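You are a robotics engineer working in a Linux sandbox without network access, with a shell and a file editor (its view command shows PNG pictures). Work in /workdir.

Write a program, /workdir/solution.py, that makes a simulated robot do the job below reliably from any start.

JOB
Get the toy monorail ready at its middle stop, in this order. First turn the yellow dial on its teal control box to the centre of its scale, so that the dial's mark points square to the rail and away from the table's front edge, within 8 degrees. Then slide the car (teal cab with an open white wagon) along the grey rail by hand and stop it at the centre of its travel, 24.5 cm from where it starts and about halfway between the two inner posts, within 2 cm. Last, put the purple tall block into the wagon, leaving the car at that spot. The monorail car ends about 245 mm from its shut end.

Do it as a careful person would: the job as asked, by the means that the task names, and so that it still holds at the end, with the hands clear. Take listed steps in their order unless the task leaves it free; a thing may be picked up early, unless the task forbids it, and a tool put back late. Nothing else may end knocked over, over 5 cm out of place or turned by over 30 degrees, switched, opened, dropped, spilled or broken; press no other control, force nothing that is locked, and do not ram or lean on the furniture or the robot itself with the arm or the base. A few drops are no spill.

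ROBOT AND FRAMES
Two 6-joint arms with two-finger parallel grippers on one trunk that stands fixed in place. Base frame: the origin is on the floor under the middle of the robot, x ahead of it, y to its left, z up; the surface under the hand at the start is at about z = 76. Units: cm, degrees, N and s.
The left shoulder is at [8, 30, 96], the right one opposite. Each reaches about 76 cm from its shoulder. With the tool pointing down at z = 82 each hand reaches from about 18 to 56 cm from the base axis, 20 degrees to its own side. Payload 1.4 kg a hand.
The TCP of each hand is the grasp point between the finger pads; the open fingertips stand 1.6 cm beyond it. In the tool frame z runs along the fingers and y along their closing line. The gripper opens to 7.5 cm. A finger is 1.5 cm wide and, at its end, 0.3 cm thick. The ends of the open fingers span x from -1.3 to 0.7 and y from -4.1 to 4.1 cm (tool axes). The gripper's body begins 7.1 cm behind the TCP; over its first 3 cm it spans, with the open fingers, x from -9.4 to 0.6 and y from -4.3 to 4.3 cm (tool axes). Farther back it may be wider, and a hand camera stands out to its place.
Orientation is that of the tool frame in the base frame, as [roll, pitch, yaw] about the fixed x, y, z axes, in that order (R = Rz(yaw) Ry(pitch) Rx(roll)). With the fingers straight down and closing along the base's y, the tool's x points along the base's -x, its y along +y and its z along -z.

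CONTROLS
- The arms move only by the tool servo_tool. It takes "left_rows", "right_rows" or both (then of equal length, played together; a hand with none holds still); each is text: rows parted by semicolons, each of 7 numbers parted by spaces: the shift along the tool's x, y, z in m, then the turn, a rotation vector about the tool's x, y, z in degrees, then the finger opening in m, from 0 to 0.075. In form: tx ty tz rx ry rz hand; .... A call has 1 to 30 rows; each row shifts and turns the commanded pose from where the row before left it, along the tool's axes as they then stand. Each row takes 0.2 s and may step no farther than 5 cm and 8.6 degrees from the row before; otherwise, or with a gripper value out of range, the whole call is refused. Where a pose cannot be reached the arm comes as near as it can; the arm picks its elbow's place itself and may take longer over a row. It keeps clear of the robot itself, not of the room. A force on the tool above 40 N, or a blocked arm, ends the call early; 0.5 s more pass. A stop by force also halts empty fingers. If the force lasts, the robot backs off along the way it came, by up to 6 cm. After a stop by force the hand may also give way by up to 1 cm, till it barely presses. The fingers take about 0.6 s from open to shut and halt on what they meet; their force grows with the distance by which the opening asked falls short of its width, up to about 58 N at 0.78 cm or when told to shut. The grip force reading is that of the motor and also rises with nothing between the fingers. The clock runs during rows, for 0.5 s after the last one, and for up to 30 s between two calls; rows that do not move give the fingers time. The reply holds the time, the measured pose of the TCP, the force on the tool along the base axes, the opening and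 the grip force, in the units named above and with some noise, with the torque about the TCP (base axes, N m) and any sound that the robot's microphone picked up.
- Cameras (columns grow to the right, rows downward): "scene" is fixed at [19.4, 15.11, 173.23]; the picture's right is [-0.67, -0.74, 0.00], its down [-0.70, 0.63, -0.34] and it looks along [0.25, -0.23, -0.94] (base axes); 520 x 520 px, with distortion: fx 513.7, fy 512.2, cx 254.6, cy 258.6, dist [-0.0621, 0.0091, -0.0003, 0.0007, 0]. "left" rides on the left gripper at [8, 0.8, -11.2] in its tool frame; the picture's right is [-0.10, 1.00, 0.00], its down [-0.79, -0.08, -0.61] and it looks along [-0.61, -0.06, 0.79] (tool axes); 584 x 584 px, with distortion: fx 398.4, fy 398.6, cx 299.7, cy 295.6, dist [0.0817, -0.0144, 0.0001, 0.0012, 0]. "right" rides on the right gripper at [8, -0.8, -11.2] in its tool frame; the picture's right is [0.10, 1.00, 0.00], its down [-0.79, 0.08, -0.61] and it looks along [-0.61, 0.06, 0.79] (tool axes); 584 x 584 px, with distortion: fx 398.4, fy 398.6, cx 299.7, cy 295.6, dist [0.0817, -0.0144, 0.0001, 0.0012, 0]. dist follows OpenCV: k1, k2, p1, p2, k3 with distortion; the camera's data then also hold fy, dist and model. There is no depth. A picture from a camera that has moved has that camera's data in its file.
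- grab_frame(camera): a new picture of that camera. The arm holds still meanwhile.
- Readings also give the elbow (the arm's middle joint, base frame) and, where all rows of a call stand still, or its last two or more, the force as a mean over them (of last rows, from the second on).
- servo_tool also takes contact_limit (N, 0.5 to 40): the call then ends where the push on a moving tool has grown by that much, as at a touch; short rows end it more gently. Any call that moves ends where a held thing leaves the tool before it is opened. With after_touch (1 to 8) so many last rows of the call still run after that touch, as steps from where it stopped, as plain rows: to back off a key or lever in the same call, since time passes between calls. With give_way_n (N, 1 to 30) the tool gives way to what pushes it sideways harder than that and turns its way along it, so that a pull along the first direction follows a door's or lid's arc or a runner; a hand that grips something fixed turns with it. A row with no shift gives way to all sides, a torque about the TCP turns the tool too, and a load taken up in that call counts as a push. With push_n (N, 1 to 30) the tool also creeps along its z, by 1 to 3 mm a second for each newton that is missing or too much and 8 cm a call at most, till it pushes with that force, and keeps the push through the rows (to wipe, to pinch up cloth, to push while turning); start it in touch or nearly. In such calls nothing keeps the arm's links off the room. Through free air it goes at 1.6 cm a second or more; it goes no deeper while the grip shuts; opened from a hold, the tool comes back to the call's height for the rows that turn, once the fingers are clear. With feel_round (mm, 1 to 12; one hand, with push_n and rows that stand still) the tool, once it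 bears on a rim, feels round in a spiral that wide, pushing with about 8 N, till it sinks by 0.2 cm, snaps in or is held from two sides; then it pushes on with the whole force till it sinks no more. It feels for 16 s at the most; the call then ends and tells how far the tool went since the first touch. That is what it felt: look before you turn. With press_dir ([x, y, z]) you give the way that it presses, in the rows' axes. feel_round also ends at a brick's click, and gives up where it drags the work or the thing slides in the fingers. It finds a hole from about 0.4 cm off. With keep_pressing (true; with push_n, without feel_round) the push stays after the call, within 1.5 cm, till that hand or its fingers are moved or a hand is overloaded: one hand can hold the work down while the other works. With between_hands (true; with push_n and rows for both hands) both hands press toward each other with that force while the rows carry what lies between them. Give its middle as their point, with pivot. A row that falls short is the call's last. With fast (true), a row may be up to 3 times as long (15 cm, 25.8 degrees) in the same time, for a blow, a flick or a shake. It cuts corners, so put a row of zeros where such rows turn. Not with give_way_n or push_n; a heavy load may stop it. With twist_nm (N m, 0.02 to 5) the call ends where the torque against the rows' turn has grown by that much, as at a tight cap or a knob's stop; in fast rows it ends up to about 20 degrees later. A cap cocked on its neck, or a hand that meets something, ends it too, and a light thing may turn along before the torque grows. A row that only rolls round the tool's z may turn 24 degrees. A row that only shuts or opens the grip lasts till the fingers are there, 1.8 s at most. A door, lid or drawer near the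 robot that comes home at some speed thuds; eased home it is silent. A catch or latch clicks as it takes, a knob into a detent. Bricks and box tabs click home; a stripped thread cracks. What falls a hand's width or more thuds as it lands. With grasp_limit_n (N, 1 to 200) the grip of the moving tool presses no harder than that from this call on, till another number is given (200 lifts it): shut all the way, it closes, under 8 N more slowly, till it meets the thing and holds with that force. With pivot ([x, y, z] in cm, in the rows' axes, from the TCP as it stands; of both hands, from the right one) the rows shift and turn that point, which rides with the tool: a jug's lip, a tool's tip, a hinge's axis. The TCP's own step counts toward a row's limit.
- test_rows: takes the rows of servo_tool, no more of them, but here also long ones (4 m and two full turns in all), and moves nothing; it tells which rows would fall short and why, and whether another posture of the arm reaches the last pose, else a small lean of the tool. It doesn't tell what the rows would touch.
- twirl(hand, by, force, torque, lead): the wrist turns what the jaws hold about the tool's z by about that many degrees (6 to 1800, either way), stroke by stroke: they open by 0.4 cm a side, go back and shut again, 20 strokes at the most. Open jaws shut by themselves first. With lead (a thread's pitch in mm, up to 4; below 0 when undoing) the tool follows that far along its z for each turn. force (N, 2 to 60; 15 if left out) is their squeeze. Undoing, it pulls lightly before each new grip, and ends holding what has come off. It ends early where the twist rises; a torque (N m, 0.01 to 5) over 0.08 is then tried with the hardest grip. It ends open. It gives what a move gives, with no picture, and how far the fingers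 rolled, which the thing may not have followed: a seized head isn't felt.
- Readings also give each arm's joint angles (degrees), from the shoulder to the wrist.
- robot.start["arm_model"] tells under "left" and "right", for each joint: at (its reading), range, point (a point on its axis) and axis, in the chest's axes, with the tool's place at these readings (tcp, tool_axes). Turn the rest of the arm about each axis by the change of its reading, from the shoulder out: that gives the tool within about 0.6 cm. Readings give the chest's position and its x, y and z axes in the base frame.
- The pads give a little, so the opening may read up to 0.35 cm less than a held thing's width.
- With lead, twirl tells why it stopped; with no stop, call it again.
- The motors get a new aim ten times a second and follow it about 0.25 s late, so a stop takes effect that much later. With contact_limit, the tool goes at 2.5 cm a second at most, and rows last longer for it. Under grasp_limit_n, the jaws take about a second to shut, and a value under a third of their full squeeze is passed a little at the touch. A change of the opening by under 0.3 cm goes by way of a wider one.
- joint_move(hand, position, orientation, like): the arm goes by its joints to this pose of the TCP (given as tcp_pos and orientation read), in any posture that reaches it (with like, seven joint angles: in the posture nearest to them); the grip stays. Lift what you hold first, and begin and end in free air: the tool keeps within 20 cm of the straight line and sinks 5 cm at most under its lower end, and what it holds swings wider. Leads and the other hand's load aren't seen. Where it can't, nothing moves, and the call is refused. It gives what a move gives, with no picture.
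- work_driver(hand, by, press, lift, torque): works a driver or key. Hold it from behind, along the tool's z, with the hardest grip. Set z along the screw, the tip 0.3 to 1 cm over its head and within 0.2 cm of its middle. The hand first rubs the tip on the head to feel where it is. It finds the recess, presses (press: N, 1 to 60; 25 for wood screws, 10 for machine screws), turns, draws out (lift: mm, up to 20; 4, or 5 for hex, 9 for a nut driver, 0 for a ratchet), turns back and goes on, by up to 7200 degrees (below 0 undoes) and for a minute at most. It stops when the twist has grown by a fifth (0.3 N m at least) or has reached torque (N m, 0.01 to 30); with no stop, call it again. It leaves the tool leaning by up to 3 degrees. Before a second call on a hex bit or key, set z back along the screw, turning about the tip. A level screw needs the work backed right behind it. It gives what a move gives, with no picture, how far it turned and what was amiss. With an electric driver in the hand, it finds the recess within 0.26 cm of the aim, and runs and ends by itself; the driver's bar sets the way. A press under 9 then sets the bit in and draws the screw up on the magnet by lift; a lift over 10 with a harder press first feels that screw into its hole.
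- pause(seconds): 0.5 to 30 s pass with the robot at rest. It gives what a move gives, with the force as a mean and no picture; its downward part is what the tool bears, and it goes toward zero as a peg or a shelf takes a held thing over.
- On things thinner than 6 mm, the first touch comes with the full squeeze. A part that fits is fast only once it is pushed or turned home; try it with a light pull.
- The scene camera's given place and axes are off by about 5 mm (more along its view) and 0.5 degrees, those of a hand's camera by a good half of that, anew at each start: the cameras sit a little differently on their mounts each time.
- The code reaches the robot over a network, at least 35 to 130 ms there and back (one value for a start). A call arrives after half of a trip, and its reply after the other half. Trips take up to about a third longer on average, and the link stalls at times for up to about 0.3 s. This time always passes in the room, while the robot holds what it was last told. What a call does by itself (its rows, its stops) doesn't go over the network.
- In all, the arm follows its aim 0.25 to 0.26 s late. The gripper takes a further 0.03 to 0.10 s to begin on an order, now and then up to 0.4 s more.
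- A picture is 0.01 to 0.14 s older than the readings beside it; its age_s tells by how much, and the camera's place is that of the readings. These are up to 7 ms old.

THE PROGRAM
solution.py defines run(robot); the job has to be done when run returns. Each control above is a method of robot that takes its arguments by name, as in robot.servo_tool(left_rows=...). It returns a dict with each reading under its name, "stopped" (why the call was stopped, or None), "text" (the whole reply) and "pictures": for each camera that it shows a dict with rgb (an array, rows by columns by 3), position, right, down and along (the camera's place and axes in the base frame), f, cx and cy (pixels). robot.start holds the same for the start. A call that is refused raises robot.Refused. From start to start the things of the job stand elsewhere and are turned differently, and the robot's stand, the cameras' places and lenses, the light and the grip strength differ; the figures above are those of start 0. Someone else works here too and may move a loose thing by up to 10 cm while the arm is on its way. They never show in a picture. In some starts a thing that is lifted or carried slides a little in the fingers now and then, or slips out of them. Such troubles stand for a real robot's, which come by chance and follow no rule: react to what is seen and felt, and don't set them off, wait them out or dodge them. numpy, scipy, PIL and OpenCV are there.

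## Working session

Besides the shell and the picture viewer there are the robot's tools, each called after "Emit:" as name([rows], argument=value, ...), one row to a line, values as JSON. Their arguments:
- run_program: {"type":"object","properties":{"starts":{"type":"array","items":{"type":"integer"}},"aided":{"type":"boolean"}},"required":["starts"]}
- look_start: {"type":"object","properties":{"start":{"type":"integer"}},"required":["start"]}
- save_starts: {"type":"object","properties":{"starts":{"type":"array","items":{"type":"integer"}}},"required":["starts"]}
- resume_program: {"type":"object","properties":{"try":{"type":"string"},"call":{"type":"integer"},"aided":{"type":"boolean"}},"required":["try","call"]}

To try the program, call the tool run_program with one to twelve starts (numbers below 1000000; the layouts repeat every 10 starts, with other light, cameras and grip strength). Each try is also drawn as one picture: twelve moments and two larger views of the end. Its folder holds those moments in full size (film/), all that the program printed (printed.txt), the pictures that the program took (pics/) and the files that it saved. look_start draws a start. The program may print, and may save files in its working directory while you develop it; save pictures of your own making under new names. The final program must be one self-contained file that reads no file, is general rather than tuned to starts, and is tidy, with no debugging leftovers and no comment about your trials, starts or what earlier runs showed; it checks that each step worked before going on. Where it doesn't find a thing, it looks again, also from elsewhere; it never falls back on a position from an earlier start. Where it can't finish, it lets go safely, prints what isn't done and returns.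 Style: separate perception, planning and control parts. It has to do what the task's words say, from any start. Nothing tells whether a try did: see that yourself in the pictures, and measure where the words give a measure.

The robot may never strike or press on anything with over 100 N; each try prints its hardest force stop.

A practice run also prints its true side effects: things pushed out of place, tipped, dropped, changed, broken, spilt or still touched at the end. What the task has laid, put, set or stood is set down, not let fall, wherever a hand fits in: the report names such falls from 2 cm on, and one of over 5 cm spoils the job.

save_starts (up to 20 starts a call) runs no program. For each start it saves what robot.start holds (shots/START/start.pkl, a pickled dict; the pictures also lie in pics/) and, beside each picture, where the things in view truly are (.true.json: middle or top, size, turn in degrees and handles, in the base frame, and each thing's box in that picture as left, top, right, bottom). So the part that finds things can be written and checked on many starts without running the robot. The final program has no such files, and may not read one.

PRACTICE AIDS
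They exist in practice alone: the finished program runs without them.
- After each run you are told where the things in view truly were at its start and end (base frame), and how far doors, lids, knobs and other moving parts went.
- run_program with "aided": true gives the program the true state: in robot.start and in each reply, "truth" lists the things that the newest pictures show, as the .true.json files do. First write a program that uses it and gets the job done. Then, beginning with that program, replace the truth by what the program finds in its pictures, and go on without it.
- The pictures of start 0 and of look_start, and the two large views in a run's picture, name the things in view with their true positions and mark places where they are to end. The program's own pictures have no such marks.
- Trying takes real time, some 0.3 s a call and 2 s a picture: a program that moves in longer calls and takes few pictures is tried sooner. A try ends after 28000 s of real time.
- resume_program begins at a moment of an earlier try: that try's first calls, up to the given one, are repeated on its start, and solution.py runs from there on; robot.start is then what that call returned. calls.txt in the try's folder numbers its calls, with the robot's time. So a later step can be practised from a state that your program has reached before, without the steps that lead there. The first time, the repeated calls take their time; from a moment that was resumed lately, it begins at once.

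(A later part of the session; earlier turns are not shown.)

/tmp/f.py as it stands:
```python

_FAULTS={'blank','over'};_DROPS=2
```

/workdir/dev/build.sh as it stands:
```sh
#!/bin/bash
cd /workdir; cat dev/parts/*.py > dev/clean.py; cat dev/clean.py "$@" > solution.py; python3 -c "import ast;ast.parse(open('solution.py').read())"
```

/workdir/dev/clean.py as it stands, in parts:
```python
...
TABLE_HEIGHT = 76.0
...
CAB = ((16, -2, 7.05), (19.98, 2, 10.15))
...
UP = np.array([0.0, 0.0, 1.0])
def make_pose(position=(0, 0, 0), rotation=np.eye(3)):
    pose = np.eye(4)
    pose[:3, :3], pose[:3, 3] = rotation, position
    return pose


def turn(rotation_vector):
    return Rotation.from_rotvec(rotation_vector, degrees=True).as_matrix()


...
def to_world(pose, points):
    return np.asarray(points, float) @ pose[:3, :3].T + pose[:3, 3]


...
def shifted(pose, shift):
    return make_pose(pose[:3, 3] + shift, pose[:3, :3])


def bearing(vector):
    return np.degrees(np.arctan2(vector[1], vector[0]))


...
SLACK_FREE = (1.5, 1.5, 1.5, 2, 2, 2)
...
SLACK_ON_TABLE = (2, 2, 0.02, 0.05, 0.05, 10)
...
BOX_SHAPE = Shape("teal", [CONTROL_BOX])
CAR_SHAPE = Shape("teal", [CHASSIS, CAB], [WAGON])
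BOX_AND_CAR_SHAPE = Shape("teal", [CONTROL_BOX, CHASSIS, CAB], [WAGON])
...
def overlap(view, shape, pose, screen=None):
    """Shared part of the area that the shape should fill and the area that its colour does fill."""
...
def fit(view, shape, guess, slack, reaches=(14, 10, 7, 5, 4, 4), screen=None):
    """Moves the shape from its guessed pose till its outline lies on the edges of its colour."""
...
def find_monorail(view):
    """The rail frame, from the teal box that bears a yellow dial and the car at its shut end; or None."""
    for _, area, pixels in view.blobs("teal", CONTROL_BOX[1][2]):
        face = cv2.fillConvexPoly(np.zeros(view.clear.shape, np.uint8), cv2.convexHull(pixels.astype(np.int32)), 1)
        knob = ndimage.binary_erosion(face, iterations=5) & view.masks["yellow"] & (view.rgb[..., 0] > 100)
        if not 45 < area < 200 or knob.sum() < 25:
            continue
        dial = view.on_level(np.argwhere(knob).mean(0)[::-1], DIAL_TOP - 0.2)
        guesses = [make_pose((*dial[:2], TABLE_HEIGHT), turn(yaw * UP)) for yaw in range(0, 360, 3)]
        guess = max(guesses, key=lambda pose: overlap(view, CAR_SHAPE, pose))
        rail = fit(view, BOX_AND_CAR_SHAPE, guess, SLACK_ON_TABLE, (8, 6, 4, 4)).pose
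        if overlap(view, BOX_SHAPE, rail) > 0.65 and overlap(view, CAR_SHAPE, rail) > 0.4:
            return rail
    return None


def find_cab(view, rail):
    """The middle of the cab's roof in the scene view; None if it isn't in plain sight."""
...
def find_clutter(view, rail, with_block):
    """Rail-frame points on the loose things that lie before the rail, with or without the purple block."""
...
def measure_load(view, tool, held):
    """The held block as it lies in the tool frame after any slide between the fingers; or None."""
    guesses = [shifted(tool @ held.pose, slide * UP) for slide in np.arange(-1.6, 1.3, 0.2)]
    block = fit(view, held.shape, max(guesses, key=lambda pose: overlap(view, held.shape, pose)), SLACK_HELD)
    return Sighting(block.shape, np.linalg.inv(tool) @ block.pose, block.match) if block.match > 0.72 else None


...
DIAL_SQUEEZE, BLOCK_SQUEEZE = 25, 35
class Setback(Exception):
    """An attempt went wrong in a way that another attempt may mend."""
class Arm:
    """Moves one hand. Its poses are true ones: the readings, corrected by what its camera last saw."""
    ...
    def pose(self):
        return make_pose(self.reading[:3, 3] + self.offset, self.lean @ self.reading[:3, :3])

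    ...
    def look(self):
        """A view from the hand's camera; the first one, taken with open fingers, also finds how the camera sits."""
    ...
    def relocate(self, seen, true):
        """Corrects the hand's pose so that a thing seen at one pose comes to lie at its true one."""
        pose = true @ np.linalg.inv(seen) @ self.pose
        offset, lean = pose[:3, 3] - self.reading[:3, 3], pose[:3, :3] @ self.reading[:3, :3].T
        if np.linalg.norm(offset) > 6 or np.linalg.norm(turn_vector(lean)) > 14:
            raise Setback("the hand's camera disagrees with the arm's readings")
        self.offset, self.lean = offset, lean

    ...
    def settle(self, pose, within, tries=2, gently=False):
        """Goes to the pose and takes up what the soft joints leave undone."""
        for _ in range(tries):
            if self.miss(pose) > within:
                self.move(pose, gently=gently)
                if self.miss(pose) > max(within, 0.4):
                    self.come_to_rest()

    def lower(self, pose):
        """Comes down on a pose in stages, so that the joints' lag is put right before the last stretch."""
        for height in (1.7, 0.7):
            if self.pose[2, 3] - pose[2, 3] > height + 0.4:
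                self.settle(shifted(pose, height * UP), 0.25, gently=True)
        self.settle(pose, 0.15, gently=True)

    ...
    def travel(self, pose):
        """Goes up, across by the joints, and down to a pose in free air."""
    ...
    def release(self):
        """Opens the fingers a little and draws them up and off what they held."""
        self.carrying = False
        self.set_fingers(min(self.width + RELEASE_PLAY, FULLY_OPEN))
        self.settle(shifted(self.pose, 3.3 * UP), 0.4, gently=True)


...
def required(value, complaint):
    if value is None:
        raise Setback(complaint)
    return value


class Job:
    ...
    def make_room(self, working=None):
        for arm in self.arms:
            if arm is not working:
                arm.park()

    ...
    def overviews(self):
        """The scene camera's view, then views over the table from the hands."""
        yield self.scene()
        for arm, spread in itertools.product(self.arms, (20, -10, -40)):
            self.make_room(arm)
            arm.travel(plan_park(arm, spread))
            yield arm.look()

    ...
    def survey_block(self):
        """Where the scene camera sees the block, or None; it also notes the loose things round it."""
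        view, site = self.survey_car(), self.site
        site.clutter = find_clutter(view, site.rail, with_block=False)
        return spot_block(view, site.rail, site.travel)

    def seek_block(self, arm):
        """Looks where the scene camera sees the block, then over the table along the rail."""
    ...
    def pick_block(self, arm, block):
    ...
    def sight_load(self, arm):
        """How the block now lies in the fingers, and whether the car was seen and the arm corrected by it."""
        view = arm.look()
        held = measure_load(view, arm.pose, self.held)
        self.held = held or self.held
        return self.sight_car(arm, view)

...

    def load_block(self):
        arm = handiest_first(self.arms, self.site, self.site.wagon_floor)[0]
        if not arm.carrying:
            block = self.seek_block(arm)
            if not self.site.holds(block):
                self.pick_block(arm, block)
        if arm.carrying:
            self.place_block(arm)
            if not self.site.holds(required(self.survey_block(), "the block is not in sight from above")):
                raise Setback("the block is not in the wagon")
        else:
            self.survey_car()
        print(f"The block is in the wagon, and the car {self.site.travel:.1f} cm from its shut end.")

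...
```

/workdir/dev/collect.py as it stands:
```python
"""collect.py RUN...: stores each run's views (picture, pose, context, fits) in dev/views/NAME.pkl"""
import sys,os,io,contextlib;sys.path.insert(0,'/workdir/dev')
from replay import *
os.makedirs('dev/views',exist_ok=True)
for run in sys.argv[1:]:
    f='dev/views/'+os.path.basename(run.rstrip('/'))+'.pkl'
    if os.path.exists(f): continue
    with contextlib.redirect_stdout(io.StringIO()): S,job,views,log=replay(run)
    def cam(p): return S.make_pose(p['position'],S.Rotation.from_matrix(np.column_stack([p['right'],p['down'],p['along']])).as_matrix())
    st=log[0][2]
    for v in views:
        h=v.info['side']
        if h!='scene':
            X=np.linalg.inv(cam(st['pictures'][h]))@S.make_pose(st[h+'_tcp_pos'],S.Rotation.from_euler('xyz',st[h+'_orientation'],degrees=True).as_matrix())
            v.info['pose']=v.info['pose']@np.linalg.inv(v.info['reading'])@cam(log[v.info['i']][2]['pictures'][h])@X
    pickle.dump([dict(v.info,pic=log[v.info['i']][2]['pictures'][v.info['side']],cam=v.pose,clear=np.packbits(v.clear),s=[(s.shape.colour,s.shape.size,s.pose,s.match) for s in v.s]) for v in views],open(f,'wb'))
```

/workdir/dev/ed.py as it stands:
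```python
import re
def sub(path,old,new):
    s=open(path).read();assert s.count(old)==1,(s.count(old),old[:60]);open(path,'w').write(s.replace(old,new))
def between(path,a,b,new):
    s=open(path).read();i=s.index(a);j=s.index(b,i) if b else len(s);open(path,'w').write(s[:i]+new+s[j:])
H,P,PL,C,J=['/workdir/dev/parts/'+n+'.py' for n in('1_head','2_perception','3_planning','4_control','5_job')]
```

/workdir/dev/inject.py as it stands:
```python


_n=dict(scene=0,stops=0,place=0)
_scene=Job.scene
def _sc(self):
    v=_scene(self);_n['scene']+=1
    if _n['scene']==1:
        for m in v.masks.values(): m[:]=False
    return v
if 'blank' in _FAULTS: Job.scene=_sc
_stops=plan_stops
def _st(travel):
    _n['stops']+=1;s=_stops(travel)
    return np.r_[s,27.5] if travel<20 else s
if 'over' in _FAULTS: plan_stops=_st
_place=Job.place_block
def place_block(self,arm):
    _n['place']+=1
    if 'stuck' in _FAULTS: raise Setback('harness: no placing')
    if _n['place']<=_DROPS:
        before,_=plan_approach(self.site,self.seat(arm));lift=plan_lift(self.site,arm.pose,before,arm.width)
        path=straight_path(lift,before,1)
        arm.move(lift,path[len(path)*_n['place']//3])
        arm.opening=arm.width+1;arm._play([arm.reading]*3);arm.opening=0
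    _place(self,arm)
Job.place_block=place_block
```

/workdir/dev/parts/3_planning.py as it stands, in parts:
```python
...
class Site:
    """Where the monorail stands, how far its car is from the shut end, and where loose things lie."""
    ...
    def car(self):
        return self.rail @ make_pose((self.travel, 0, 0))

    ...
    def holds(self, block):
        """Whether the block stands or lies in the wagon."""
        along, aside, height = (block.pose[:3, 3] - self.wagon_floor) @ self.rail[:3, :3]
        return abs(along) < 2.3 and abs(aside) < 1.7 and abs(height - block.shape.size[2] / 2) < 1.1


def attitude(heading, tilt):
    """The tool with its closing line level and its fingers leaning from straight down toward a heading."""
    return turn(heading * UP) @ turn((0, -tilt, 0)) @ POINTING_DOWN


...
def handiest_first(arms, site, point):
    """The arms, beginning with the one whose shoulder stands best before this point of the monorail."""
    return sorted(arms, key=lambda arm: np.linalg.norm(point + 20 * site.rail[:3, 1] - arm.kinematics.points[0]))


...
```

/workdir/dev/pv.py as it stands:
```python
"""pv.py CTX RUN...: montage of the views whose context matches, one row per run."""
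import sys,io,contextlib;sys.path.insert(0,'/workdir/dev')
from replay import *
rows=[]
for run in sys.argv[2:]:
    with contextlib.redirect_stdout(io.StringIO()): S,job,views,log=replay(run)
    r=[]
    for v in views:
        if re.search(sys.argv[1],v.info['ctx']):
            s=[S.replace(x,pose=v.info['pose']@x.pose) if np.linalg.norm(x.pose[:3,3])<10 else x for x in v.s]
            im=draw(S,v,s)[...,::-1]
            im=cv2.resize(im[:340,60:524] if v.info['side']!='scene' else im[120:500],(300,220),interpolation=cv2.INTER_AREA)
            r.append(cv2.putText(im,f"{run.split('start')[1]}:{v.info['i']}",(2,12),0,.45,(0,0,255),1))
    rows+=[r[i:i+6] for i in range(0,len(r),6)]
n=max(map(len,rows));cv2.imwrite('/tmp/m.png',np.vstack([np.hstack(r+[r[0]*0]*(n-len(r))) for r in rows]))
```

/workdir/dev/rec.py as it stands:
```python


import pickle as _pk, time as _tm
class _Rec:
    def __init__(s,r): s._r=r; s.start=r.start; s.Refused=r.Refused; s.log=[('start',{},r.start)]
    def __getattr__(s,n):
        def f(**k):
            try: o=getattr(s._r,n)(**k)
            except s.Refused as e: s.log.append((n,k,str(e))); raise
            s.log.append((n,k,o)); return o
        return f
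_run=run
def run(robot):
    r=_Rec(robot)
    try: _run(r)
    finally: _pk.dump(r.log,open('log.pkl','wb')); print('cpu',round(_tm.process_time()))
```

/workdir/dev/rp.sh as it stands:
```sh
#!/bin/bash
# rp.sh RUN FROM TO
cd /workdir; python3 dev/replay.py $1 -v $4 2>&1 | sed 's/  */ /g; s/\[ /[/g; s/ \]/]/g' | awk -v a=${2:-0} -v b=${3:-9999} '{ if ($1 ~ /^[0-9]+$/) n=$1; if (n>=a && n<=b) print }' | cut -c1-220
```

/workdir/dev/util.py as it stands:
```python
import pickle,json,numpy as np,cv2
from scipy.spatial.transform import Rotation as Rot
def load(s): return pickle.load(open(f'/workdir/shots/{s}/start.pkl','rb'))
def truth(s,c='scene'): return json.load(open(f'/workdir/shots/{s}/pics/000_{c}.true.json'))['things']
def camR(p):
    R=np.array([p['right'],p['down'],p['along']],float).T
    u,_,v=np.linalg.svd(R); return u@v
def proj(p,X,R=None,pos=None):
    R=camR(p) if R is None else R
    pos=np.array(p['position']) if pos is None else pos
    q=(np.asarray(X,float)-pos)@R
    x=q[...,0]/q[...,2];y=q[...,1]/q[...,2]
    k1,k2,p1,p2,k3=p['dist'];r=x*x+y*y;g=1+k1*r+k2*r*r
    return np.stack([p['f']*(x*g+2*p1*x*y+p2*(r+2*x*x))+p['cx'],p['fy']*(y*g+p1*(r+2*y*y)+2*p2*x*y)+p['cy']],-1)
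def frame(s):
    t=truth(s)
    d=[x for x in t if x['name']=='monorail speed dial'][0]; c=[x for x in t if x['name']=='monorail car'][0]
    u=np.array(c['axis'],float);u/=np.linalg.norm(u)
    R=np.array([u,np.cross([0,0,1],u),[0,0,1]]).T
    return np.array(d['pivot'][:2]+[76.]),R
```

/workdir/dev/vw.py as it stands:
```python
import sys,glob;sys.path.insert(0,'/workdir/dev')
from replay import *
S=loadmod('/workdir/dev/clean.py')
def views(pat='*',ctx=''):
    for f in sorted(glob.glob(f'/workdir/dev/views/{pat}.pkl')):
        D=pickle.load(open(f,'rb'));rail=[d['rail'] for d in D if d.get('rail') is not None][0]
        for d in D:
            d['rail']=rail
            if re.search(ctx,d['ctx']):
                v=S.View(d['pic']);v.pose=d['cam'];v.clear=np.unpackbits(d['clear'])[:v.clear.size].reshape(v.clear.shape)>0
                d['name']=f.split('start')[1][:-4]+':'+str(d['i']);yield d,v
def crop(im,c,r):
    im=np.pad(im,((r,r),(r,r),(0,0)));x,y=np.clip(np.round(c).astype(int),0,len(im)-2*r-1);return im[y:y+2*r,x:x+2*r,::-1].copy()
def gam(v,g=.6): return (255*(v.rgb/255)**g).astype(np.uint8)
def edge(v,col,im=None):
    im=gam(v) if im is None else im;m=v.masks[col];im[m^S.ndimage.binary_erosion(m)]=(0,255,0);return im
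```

View /tmp/m.png

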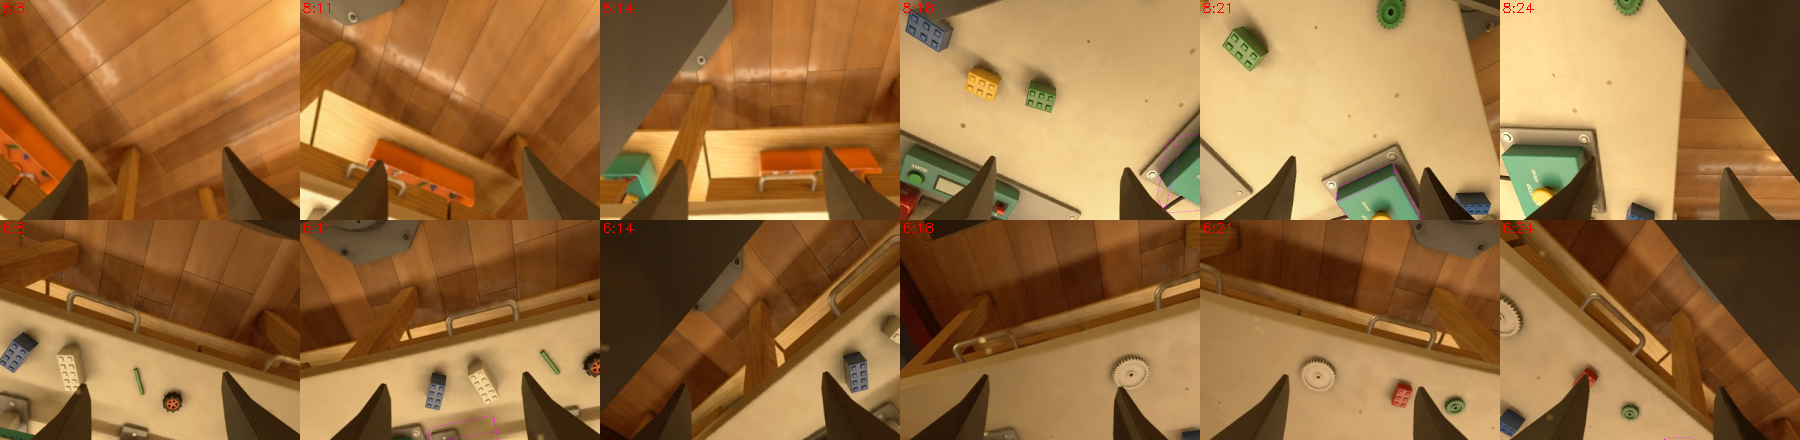

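```bash
cd /workdir; python3 - <<'EOF'
import sys;sys.path.insert(0,'dev')
from ed import *
between(PL,'def plan_park','def handiest_first','''def plan_overview(arm, spread, reach=30, tilt=25):
    """A pose high over the table, so far from the shoulder and turned outward by this angle."""
    shoulder = arm.kinematics.points[0]
    heading = spread * np.sign(shoulder[1])
    return make_pose(shoulder + turn(heading * UP) @ (reach, 0, 4), attitude(heading, tilt))


def plan_park(arm):
    """A pose out of the scene camera's view and the other arm's way."""
    return plan_overview(arm, 60, reach=20, tilt=0)


''')
between(J,'    def overviews','    def survey_car','''    def overviews(self):
        """Views over the table from the hands."""
        for arm, spread in itertools.product(self.arms, (0, -20, -40)):
            self.make_room(arm)
            arm.travel(plan_overview(arm, spread))
            yield arm.look()

    def survey(self):
        """Finds the monorail, and counts the car's travel from where the scene camera sees it now."""
        scene = self.scene()
        finds = map(find_monorail, itertools.chain([scene], self.overviews()))
        rail = required(next((rail for rail in finds if rail is not None), None), "the monorail is not in sight")
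        cab = find_cab(scene, rail)
        if cab is not None:
            rail = shifted(rail, (cab - to_world(rail, np.mean(CAB, 0))) * (1, 1, 0))
        self.site = Site(rail, 0.0, find_clutter(scene, rail, with_block=True))

''')
EOF
python3 dev/pv.py 'load_block.*look' runs/011_start{4,8}; dev/rp.sh runs/011_start4 150 194 | cut -d' ' -f1,4- | grep -v come_to | grep -E "match|pinch"
```

```text
151 block>pick_block>pinch>set_fingers p[32.96 15.19 2.07] e[0.09 0.03 -0.04] F[-3 3 1] w2.94 
157 [2.97 1.97 2.83] at [27.04 12.57 1.41] rot [0. 0. -43.4] match 0.00
161 [2.97 1.97 2.83] at [26.63 12.73 1.07] rot [0.1 -0.1 -45.5] match 0.83
166 [2.97 1.97 2.83] at [26.68 12.59 1.71] rot [-0. 0. -43.] match 0.92
169 [2.97 1.97 2.83] at [27.2 13.28 1.65] rot [-0. -0. -43.6] match 0.88
174 block>pick_block>pinch>set_fingers p[27.73 13.5 2.49] e[-0.04 0.04 0.] F[-4 3 2] w2.91 
177 [1.97 2.97 2.83] at [-13.93 46.67 -74.9] rot [-47.2 -112.7 -27.3] match 0.91
177 24.38 at [24.52 0.14 -0.05] rot [-0.5 -0.4 -0.2] match 0.85
180 [1.97 2.97 2.83] at [-13.96 46.66 -74.93] rot [-47.3 -112.7 -27.3] match 0.90
183 [1.97 2.97 2.83] at [-13.94 46.69 -74.94] rot [-47.4 -112.7 -27.5] match 0.90
183 24.38 at [24.28 -0.02 0.26] rot [-0.2 0.1 -0.1] match 0.84
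187 24.38 at [24.37 -0.02 -0.07] rot [0.4 -0. -0.2] match 0.83
194 [2.97 1.97 2.83] at [37.14 -0.49 8.81] rot [0. 0. 3.5] match 0.00
```

View /tmp/m.png

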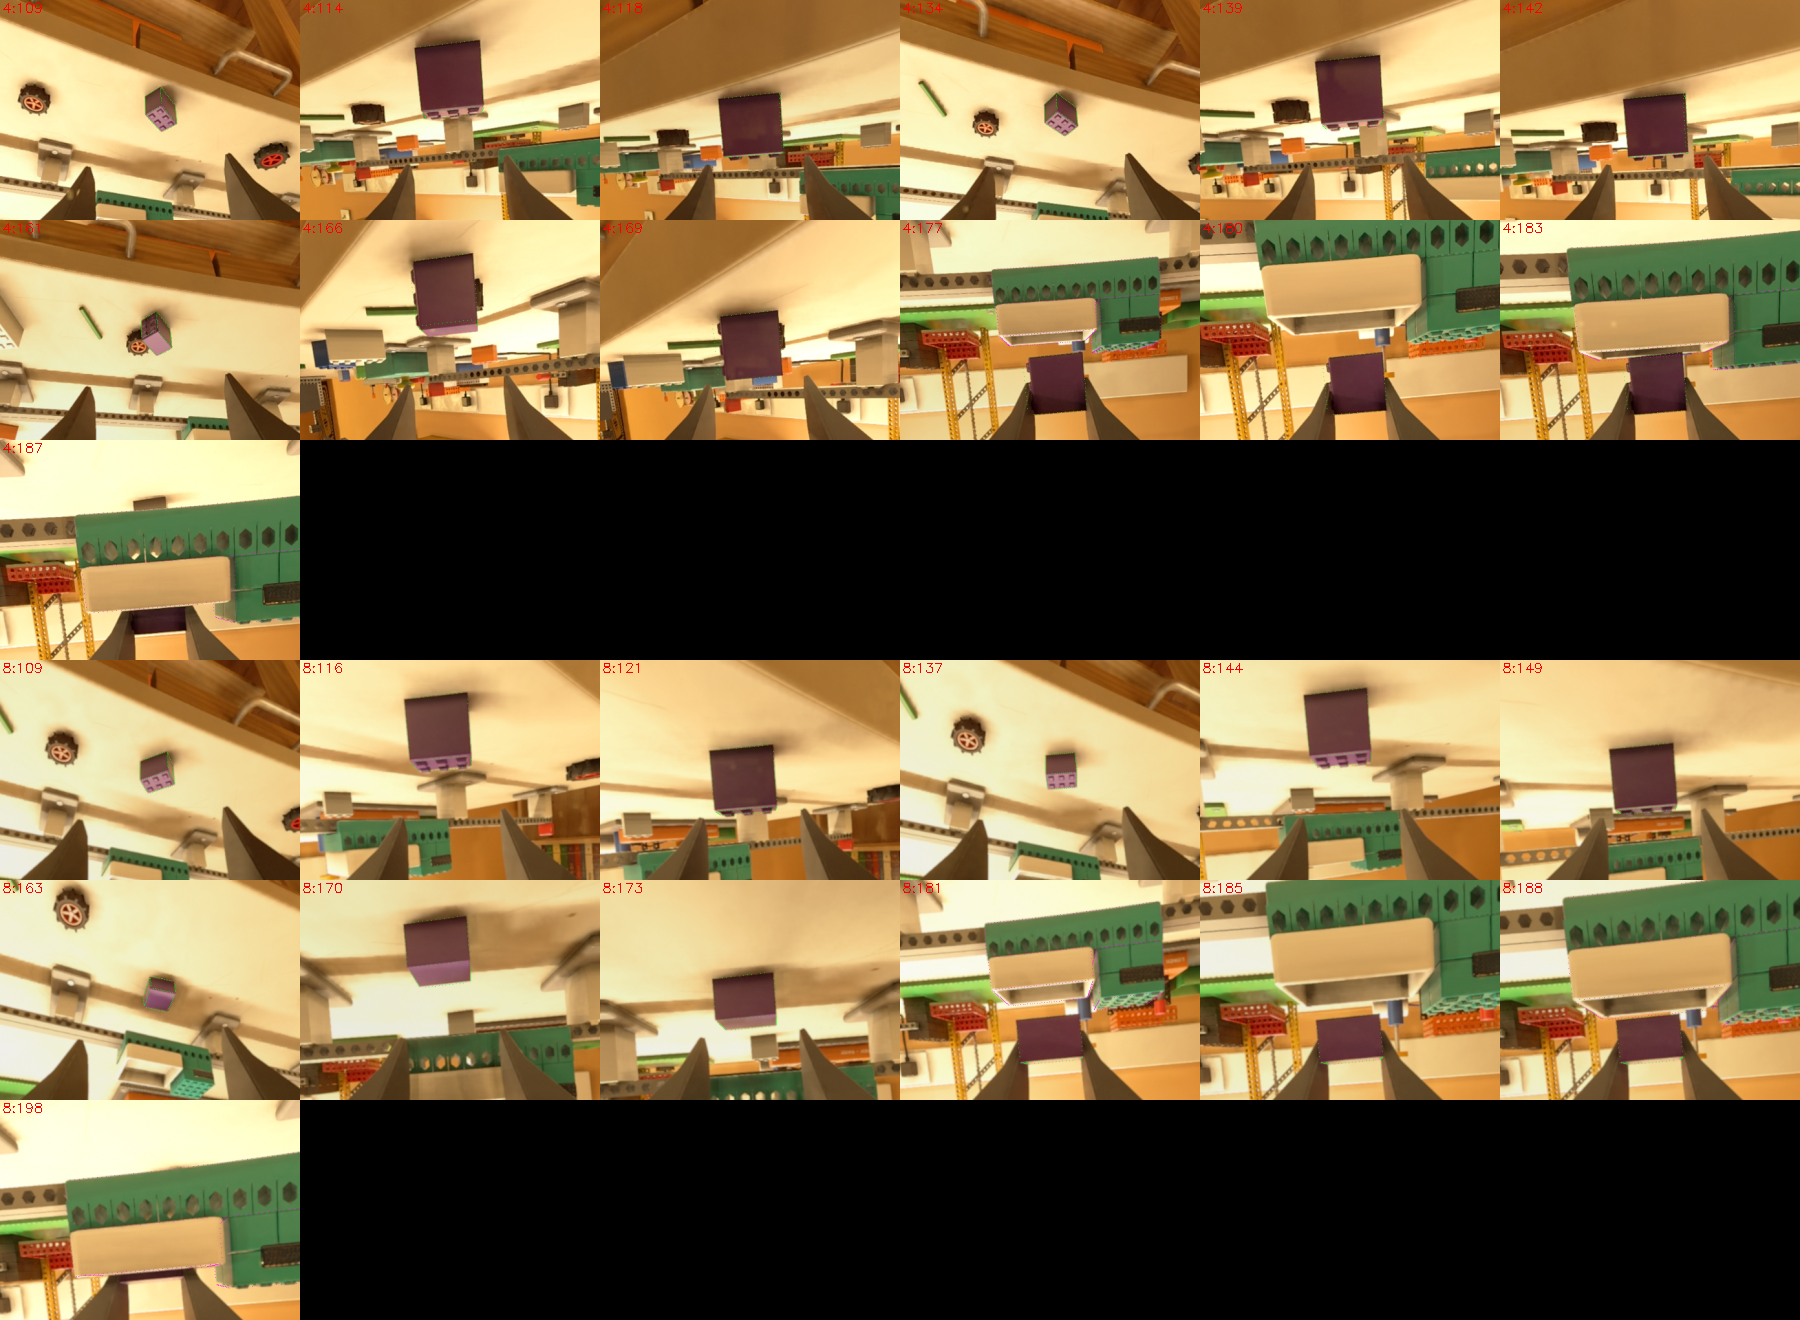

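```bash
cd /workdir; dev/rp.sh runs/011_start4 151 156 | cut -d' ' -f1,4-; sed -i "s/for m in v.masks.values(): m\[:\]=False/v.masks['yellow'][:]=False/" dev/inject.py; echo -e "\n_FAULTS={'blank','stuck'};_DROPS=0" > /tmp/f.py; dev/build.sh /tmp/f.py dev/inject.py dev/rec.py
```

```text
151 block>pick_block>pinch>set_fingers p[32.96 15.19 2.07] e[0.09 0.03 -0.04] F[-3 3 1] w2.94 
152 load_block>place_block>move p[35.65 10.48 10.13] e[-0.46 0.57 -1.11] F[-2 3 -3] w2.94 
153 load_block>place_block p[35.68 10.48 10.16] e[0.03 -0. 0.03] F[-2 1 -2] w3.97 
154 block>place_block>place_block>move p[36.82 6.71 15.41] e[-0.09 0.02 1.92] F[1 0 0] w0.0 
load_block, the block slipped out of the fingers
156 ey_car>scene>make_room>park>travel p[30.82 69.04 19.72] e[2.7 0.55 -3.4] F[5 1 2] w0.0 
```

Emit:
run_program(starts=[22,25], aided=true)

```text
start 22: the program ran to its end; ended at 210 s after 150 calls; force stops 0; side effects: none; picture: runs/012_start22/film.png
truly, at the start (base frame, cm): monorail speed dial middle [47.4, -19.1, 81.4], turned to -40.0 degrees (shut -60.0, open 60.0); monorail car middle [58.2, -8.3, 83.1], slid to 0.0 (shut 0.0, open 49.0); 30 mm tall block middle [67.0, 22.6, 77.5], turned 89.0 degrees; monorail wagon top [56.1, -10.3, 83.4], turned -135.0 degrees; 30 mm tall block middle [30.5, -40.2, 77.5], turned -121.0 degrees; 27 mm gear middle [25.5, -25.5, 76.4], turned 135.0 degrees; 30 mm tall block middle [27.6, -45.9, 77.5], turned -129.0 degrees; 40 mm tall block middle [60.2, -24.7, 77.5], turned -155.0 degrees; 40 mm tall block middle [42.2, -7.7, 77.5], turned 108.0 degrees; test table third drawer middle [28.9, -41.6, 66.0], slid to 0.0 (shut 0.0, open 33.0); 30 mm building block middle [14.9, -36.0, 76.8], turned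 135.0 degrees; 30 mm tall block middle [22.0, -48.7, 77.5], turned -137.0 degrees; 50 mm tall block middle [46.9, -3.2, 77.5], turned 152.0 degrees; 28 mm wheel middle [57.6, 5.9, 76.7], turned -122.0 degrees; monorail cord middle [68.1, -41.4, 77.7]; 40 mm axle middle [52.9, 3.1, 76.3], turned -16.0 degrees
truly, at the end (base frame, cm): monorail speed dial middle [47.4, -19.1, 81.4], turned to -0.6 degrees (shut -60.0, open 60.0); monorail car middle [75.5, 9.0, 83.1], slid to 24.47 (shut 0.0, open 49.0); 30 mm tall block middle [67.0, 22.5, 77.5], turned 103.0 degrees; monorail wagon top [73.4, 7.0, 83.4], turned -135.0 degrees; 30 mm tall block middle [22.0, -48.7, 77.5], turned -137.0 degrees; 30 mm tall block middle [19.2, -54.4, 77.5], turned -145.0 degrees; 30 mm tall block middle [27.6, -45.9, 77.5], turned -129.0 degrees; 30 mm building block middle [14.9, -36.0, 76.8], turned 135.0 degrees; 30 mm tall block middle [30.5, -40.2, 77.5], turned -121.0 degrees; colour sorter sort button middle [37.3, -56.4, 79.6], slid to -0.0 (shut 0.0, open 0.3); 27 mm gear middle [25.5, -25.5, 76.4], turned 135.0 degrees; colour sorter switch middle [44.5, -47.9, 80.4], turned to -0.0 degrees (shut 0.0, open 50.0); test table third drawer middle [28.9, -41.6, 66.0], slid to 0.0 (shut 0.0, open 33.0); colour sorter fork middle [50.7, -62.1, 84.5], slid to 0.0 (shut -8.0, open 8.0)
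truly, parts that move: monorail speed dial turns from -60 (shut) to 60 (open) degrees: -40 at the start, -40.2 to -0.6 on the way, -0.6 at the end; monorail car slides from 0 (shut) to 490 (open) mm: 0 at the start, 0 to 244.7 on the way, 244.7 at the end; test table third drawer slides from 0 (shut) to 330 (open) mm: 0 at the start, 0 to 0 on the way, 0 at the end; model lift crank turns from 0 (shut) to 360 (open) degrees: -0 at the start, -0 to -0 on the way, -0 at the end; colour sorter fork slides from -80 (shut) to 80 (open) mm: 0 at the start, 0 to 0 on the way, 0 at the end; colour sorter sort button slides from 0 (shut) to 3 (open) mm: -0 at the start, -0 to -0 on the way, -0 at the end; colour sorter switch turns from 0 (shut) to 50 (open) degrees: -0 at the start, -0 to -0 on the way, -0 at the end; test table second drawer slides from 0 (shut) to 330 (open) mm: 0 at the start, 0 to 0 on the way, 0 at the end
survey, attempt 1: the monorail is not in sight
The dial stands 0.4 degrees from the centre of its scale.
The car stands 24.2 cm from its shut end.
load_block, attempt 1: harness: no placing
load_block, attempt 2: harness: no placing
load_block, attempt 3: harness: no placing
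load_block, attempt 4: harness: no placing
load_block, attempt 5: harness: no placing
load_block, attempt 6: harness: no placing
load_block, attempt 7: harness: no placing
load_block, attempt 8: harness: no placing
load_block, attempt 9: harness: no placing
load_block, attempt 10: harness: no placing
Not done: putting the block into the wagon, leaving the car at its stop
cpu 13

start 25: the program ran to its end; ended at 133 s after 95 calls; force stops 0; side effects: none; picture: runs/012_start25/film.png
truly, at the start (base frame, cm): monorail speed dial middle [47.0, 10.0, 81.4], turned to -40.0 degrees (shut -60.0, open 60.0); monorail car middle [47.0, 25.3, 83.1], slid to 0.0 (shut 0.0, open 49.0); 30 mm tall block middle [36.2, 49.7, 77.5], turned -106.0 degrees; monorail wagon top [47.0, 22.4, 83.4], turned -90.0 degrees; 47 mm gear middle [36.0, -30.0, 76.4], turned -180.0 degrees; 50 mm tall block middle [32.4, 25.7, 77.5], turned -163.0 degrees; 30 mm tall block middle [49.0, -30.0, 77.5], turned -100.0 degrees; 30 mm tall block middle [47.0, -24.0, 77.5], turned -92.0 degrees; 40 mm axle middle [32.2, 34.5, 76.3], turned 29.0 degrees; 28 mm wheel middle [33.6, 39.8, 76.7], turned -77.0 degrees; 30 mm building block middle [33.0, -20.0, 76.8], turned -180.0 degrees; 40 mm tall block middle [32.3, 19.2, 77.5], turned 153.0 degrees; 30 mm tall block middle [49.0, -18.0, 77.5], turned -84.0 degrees; 30 mm tall block middle [47.0, -12.0, 77.5], turned -76.0 degrees; 40 mm tall block middle [57.0, 20.0, 77.5], turned -110.0 degrees; 27 mm gear middle [36.0, -10.0, 76.4], turned -180.0 degrees
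truly, at the end (base frame, cm): monorail speed dial middle [47.0, 10.0, 81.4], turned to -0.2 degrees (shut -60.0, open 60.0); monorail car middle [47.0, 50.5, 83.1], slid to 25.21 (shut 0.0, open 49.0); 30 mm tall block middle [35.9, 49.6, 77.5], turned -105.0 degrees; monorail wagon top [47.0, 47.6, 83.4], turned -90.0 degrees; 28 mm wheel middle [33.6, 39.8, 76.7], turned -77.0 degrees; 40 mm axle middle [32.2, 34.5, 76.3], turned 29.0 degrees; 47 mm gear middle [36.0, -30.0, 76.4], turned -180.0 degrees; 44 mm wheel middle [32.5, 69.8, 76.7], turned 106.0 degrees; dynamo lamp crank middle [41.5, -63.7, 81.8], turned to 0.0 degrees (shut 0.0, open 360.0); 50 mm tall block middle [32.4, 25.7, 77.5], turned -163.0 degrees; 30 mm building block middle [33.0, -20.0, 76.8], turned -180.0 degrees; 40 mm tall block middle [32.3, 19.2, 77.5], turned 153.0 degrees; 30 mm tall block middle [49.0, -30.0, 77.5], turned -100.0 degrees; 30 mm tall block middle [47.0, -24.0, 77.5], turned -92.0 degrees; 30 mm tall block middle [56.0, 52.0, 77.5], turned -80.0 degrees
truly, parts that move: monorail speed dial turns from -60 (shut) to 60 (open) degrees: -40 at the start, -40 to -0.2 on the way, -0.2 at the end; monorail car slides from 0 (shut) to 490 (open) mm: 0 at the start, 0 to 252.1 on the way, 252.1 at the end; test table third drawer slides from 0 (shut) to 330 (open) mm: 0 at the start, 0 to 0 on the way, 0 at the end; colour sorter sort button slides from 0 (shut) to 3 (open) mm: -0 at the start, -0 to -0 on the way, -0 at the end; test table second drawer slides from 0 (shut) to 330 (open) mm: 0 at the start, 0 to 0 on the way, 0 at the end; model lift crank turns from 0 (shut) to 360 (open) degrees: -0 at the start, -0 to -0 on the way, -0 at the end; colour sorter switch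 turns from 0 (shut) to 50 (open) degrees: -0 at the start, -0 to -0 on the way, -0 at the end; model lift cage slides from 0 (shut) to 280 (open) mm: -0 at the start, -0 to -0 on the way, -0 at the end
The dial stands 0.1 degrees from the centre of its scale.
The car stands 25.1 cm from its shut end.
load_block, attempt 1: harness: no placing
load_block, attempt 2: harness: no placing
load_block, attempt 3: harness: no placing
load_block, attempt 4: harness: no placing
load_block, attempt 5: harness: no placing
load_block, attempt 6: harness: no placing
load_block, attempt 7: harness: no placing
load_block, attempt 8: harness: no placing
load_block, attempt 9: harness: no placing
load_block, attempt 10: harness: no placing
Not done: putting the block into the wagon, leaving the car at its stop
cpu 5
```

```bash
cd /workdir; python3 dev/pv.py 'overviews>look' runs/012_start{22,25}; python3 dev/collect.py runs/011* runs/012*; dev/rp.sh runs/012_start22 0 26 | grep match
```

```text
 18 fit teal at [51.44 -18.93 76.] rot [-0. -0. 44.5] match 0.72
 21 fit teal at [52.2 -17.62 76.] rot [-0. -0. 42.6] match 0.67
 24 fit teal at [50.88 -15.86 76.] rot [-0. -0. 45.1] match 0.74
 26 fit teal at [47.99 -19.1 76.] rot [-0. 0. 45.9] match 0.88
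```

View /tmp/m.png

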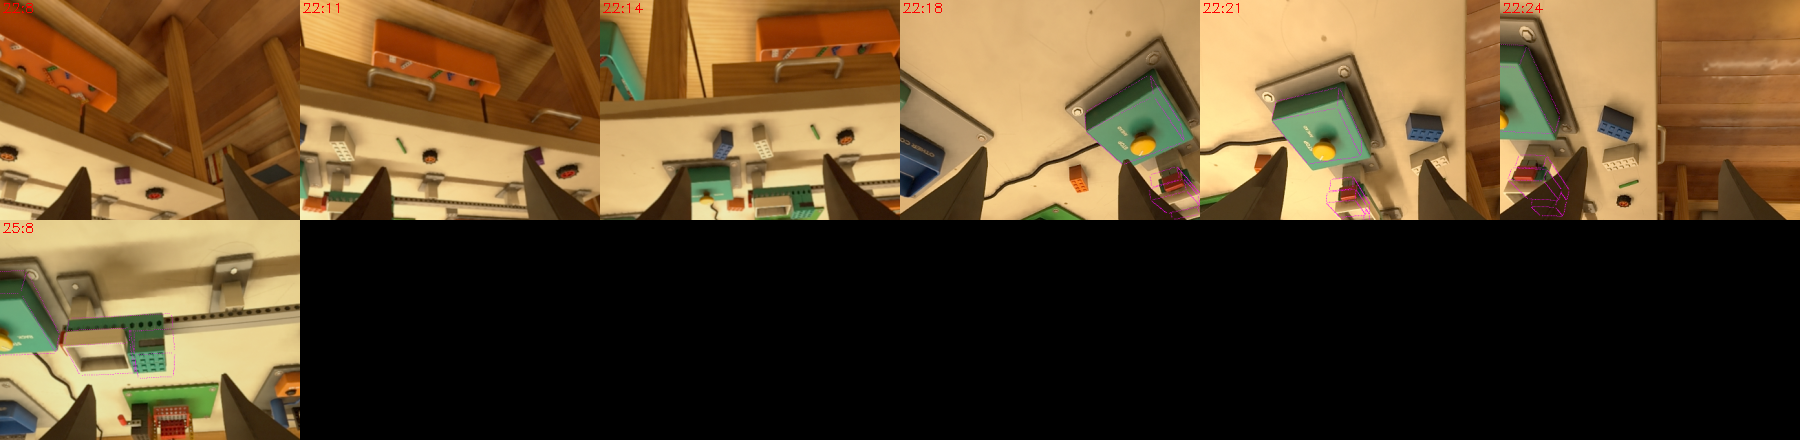

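```bash
cd /workdir; python3 - <<'EOF'
import sys;sys.path.insert(0,'dev')
from ed import *
sub(P,'''        rail = fit(view, BOX_AND_CAR_SHAPE, guess, SLACK_ON_TABLE, (8, 6, 4, 4)).pose
        if overlap(view, BOX_SHAPE, rail) > 0.65 and overlap(view, CAR_SHAPE, rail) > 0.4:
            return rail
''','''        for slack, reaches in ((SLACK_ON_TABLE, (8, 6, 4, 4)), (SLACK_FREE, (18, 14, 10, 7, 5, 4))):
            rail = fit(view, BOX_AND_CAR_SHAPE, guess, slack, reaches).pose
            if overlap(view, BOX_SHAPE, rail) > 0.65 and overlap(view, CAR_SHAPE, rail) > 0.4:
                return make_pose((*rail[:2, 3], TABLE_HEIGHT), turn(bearing(rail[:3, 0]) * UP))
''')
sub(PL,'def plan_overview(arm, spread, reach=30, tilt=25):','def plan_overview(arm, spread, tilt, reach=30):')
sub(PL,'plan_overview(arm, 60, reach=20, tilt=0)','plan_overview(arm, spread=60, tilt=0, reach=20)')
sub(J,'''        for arm, spread in itertools.product(self.arms, (0, -20, -40)):
            self.make_room(arm)
            arm.travel(plan_overview(arm, spread))''','''        for arm, spread, tilt in itertools.product(self.arms, (0, -20, -40), (25, 42)):
            self.make_room(arm)
            arm.travel(plan_overview(arm, spread, tilt))''')
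EOF
dev/build.sh dev/rec.py; python3 - <<'EOF'
import sys;sys.path.insert(0,'/workdir/dev')
from vw import *
for d,v in views('012*','overviews>look'):
    r=S.find_monorail(v);print(d['name'],r is not None and (r[:2,3],round(S.bearing(r[:3,0]))))
EOF
cat dev/t10.py; python3 dev/t10.py | tail -8
```

```text
22:8 False
22:11 False
22:14 False
22:18 (array([ 50.77, -18.92]), 48)
22:21 (array([ 50.27, -17.44]), 47)
22:24 False
25:8 (array([44.31, 11.07]), 86)
import sys,time;sys.path.insert(0,'dev')
from vw import *
from util import load,truth,frame
O=loadmod('runs/007_start1/solution.py');E=[]
for s in sorted(int(x) for x in os.listdir('shots')):
    d=load(s);v=S.View(d['pictures']['scene']);T=S.make_pose(*frame(s));t=time.time()
    r=S.find_monorail(v);t=time.time()-t;o=O.find_monorail(v)
    for h in('left','right'):
        w=S.View(d['pictures'][h]);w.clear[440:]=0;q=S.find_monorail(w)
        if q is not None: print(s,h,S.to_local(T,q[:3,3]),round(S.wrap(S.bearing(q[:3,0])-S.bearing(T[:3,0])),1),end='; ')
    if r is None or o is None: print(s,r is None,o is None,end='; ');continue
    c=S.find_cab(v,r)
    if c is None: print(s,'nocab',end='; ');continue
    E.append([S.wrap(S.bearing(x[:3,0])-S.bearing(T[:3,0])) for x in(r,o)]+[S.to_local(x,c)[0]-18 for x in(r,o)]+[S.overlap(v,S.BOX_SHAPE,r),S.overlap(v,S.CAR_SHAPE,r),t])
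print();print(np.percentile(E,[0,16,50,84,100],axis=0))
0 right [-0.35  0.49  0.  ] 2.8; 5 left [0.79 0.   0.  ] -0.1; 5 False True; 6 True True; 7 right [-0.83 -0.46  0.  ] -2.0; 8 right [ 0.88 -0.03  0.  ] -0.0; 9 right [-0.15  0.35  0.  ] 1.3; 10 right [0.18 0.69 0.  ] 3.0; 15 left [1.83 1.52 0.  ] -2.8; 15 nocab; 16 True True; 20 right [-0.22  0.81  0.  ] 3.0; 23 right [-0.18  0.56  0.  ] -1.5; 25 left [1.89 0.18 0.  ] -0.6; 25 True True; 26 True True; 29 right [0.15 0.38 0.  ] 1.1; 30 right [-0.23  0.48  0.  ] 2.7; 35 left [0.53 0.27 0.  ] 0.0; 35 nocab; 36 False True; 37 right [ 0.05 -0.43  0.  ] -1.1; 38 right [ 0.78 -0.02  0.  ] 0.3; 39 right [-0.    0.33  0.  ] 1.0; 40 right [-0.25  0.48  0.  ] 2.8; 45 left [-0.05  0.42  0.  ] 0.1; 45 True True; 46 True True; 47 right [ 0.52 -0.56  0.  ] -1.1; 48 right [-0.23  0.15  0.  ] -0.2; 49 right [-0.12  0.43  0.  ] 1.0; 50 right [-0.45  0.41  0.  ] 2.7; 55 True True; 56 left [ 0.04 -0.3   0.  ] -1.2; 56 True True; 57 right [-0.73 -0.16  0.  ] -0.8; 58 right [0.67 0.29 0.  ] -0.2; 59 right [0.36 0.3  0.  ] 1.1; 
[[-0.55 -1.53 -0.2  -0.36  0.7   0.6   0.5 ]
 [-0.13 -0.18 -0.13 -0.18  0.85  0.72  0.63]
 [ 0.3   0.26 -0.07 -0.07  0.87  0.83  0.73]
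 [ 0.86  0.59 -0.    0.05  0.89  0.92  0.9 ]
 [ 2.02  1.14  0.19  0.31  0.9   0.95  1.45]]
```

```bash
cd /workdir; python3 - <<'EOF'
import sys;sys.path.insert(0,'dev')
from ed import *
between(J,'    def load_block','def run(','''    def deliver_block(self, arm):
        """Sets the held block into the wagon, at a second go if need be, and checks it from above."""
        try:
            self.place_block(arm)
        except Setback as setback:
            if not arm.carrying:
                raise
            print(f"place_block: {setback}")
            self.place_block(arm)
        if not self.site.holds(required(self.survey_block(), "the block is not in sight from above")):
            raise Setback("the block is not in the wagon")

    def put_back(self, arm):
        """Sets the held block down where it was taken."""
        arm.relocate(arm.pose, arm.reading)
        arm.travel(shifted(self.taken_from, 4 * UP))
        arm.lower(shifted(self.taken_from, 0.3 * UP))
        arm.release()

    def load_block(self):
        arm = handiest_first(self.arms, self.site, self.site.wagon_floor)[0]
        if arm.carrying:
            self.put_back(arm)
        block = self.seek_block(arm)
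        if not self.site.holds(block):
            self.pick_block(arm, block)
            self.deliver_block(arm)
        print(f"The block is in the wagon, and the car {self.site.travel:.1f} cm from its shut end.")

    # The end

    def clear_hands(self):
        for arm in self.arms:
            if arm.carrying:
                self.put_back(arm)
            elif arm.opening == 0:
                arm.release()
        self.make_room()


''')
sub(J,'''        """How the block now lies in the fingers, and whether the car was seen and the arm corrected by it."""
        view = arm.look()
        held = measure_load(view, arm.pose, self.held)
        self.held = held or self.held
''','''        """Notes how the block now lies in the fingers; tells whether the arm could be corrected by the car."""
        view = arm.look()
        self.held = measure_load(view, arm.pose, self.held) or self.held
''')
EOF
cat >> dev/inject.py <<'EOF'
if 'blind' in _FAULTS: spot_block=lambda *a:None
_pinch=Arm.pinch;_n['pinch']=0
def pinch(self,w,s):
    if s==BLOCK_SQUEEZE:
        _n['pinch']+=1
        if _n['pinch']==1:
            h=-self.pose[:3,0]*(1,1,0);h/=np.linalg.norm(h);self.settle(shifted(self.pose,1.5*h),.15,gently=True)
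    _pinch(self,w,s)
if 'off' in _FAULTS: Arm.pinch=pinch
EOF
echo -e "\n_FAULTS={'blind','off'};_DROPS=0" > /tmp/f.py; dev/build.sh /tmp/f.py dev/inject.py dev/rec.py
```

```text
(no output)
```

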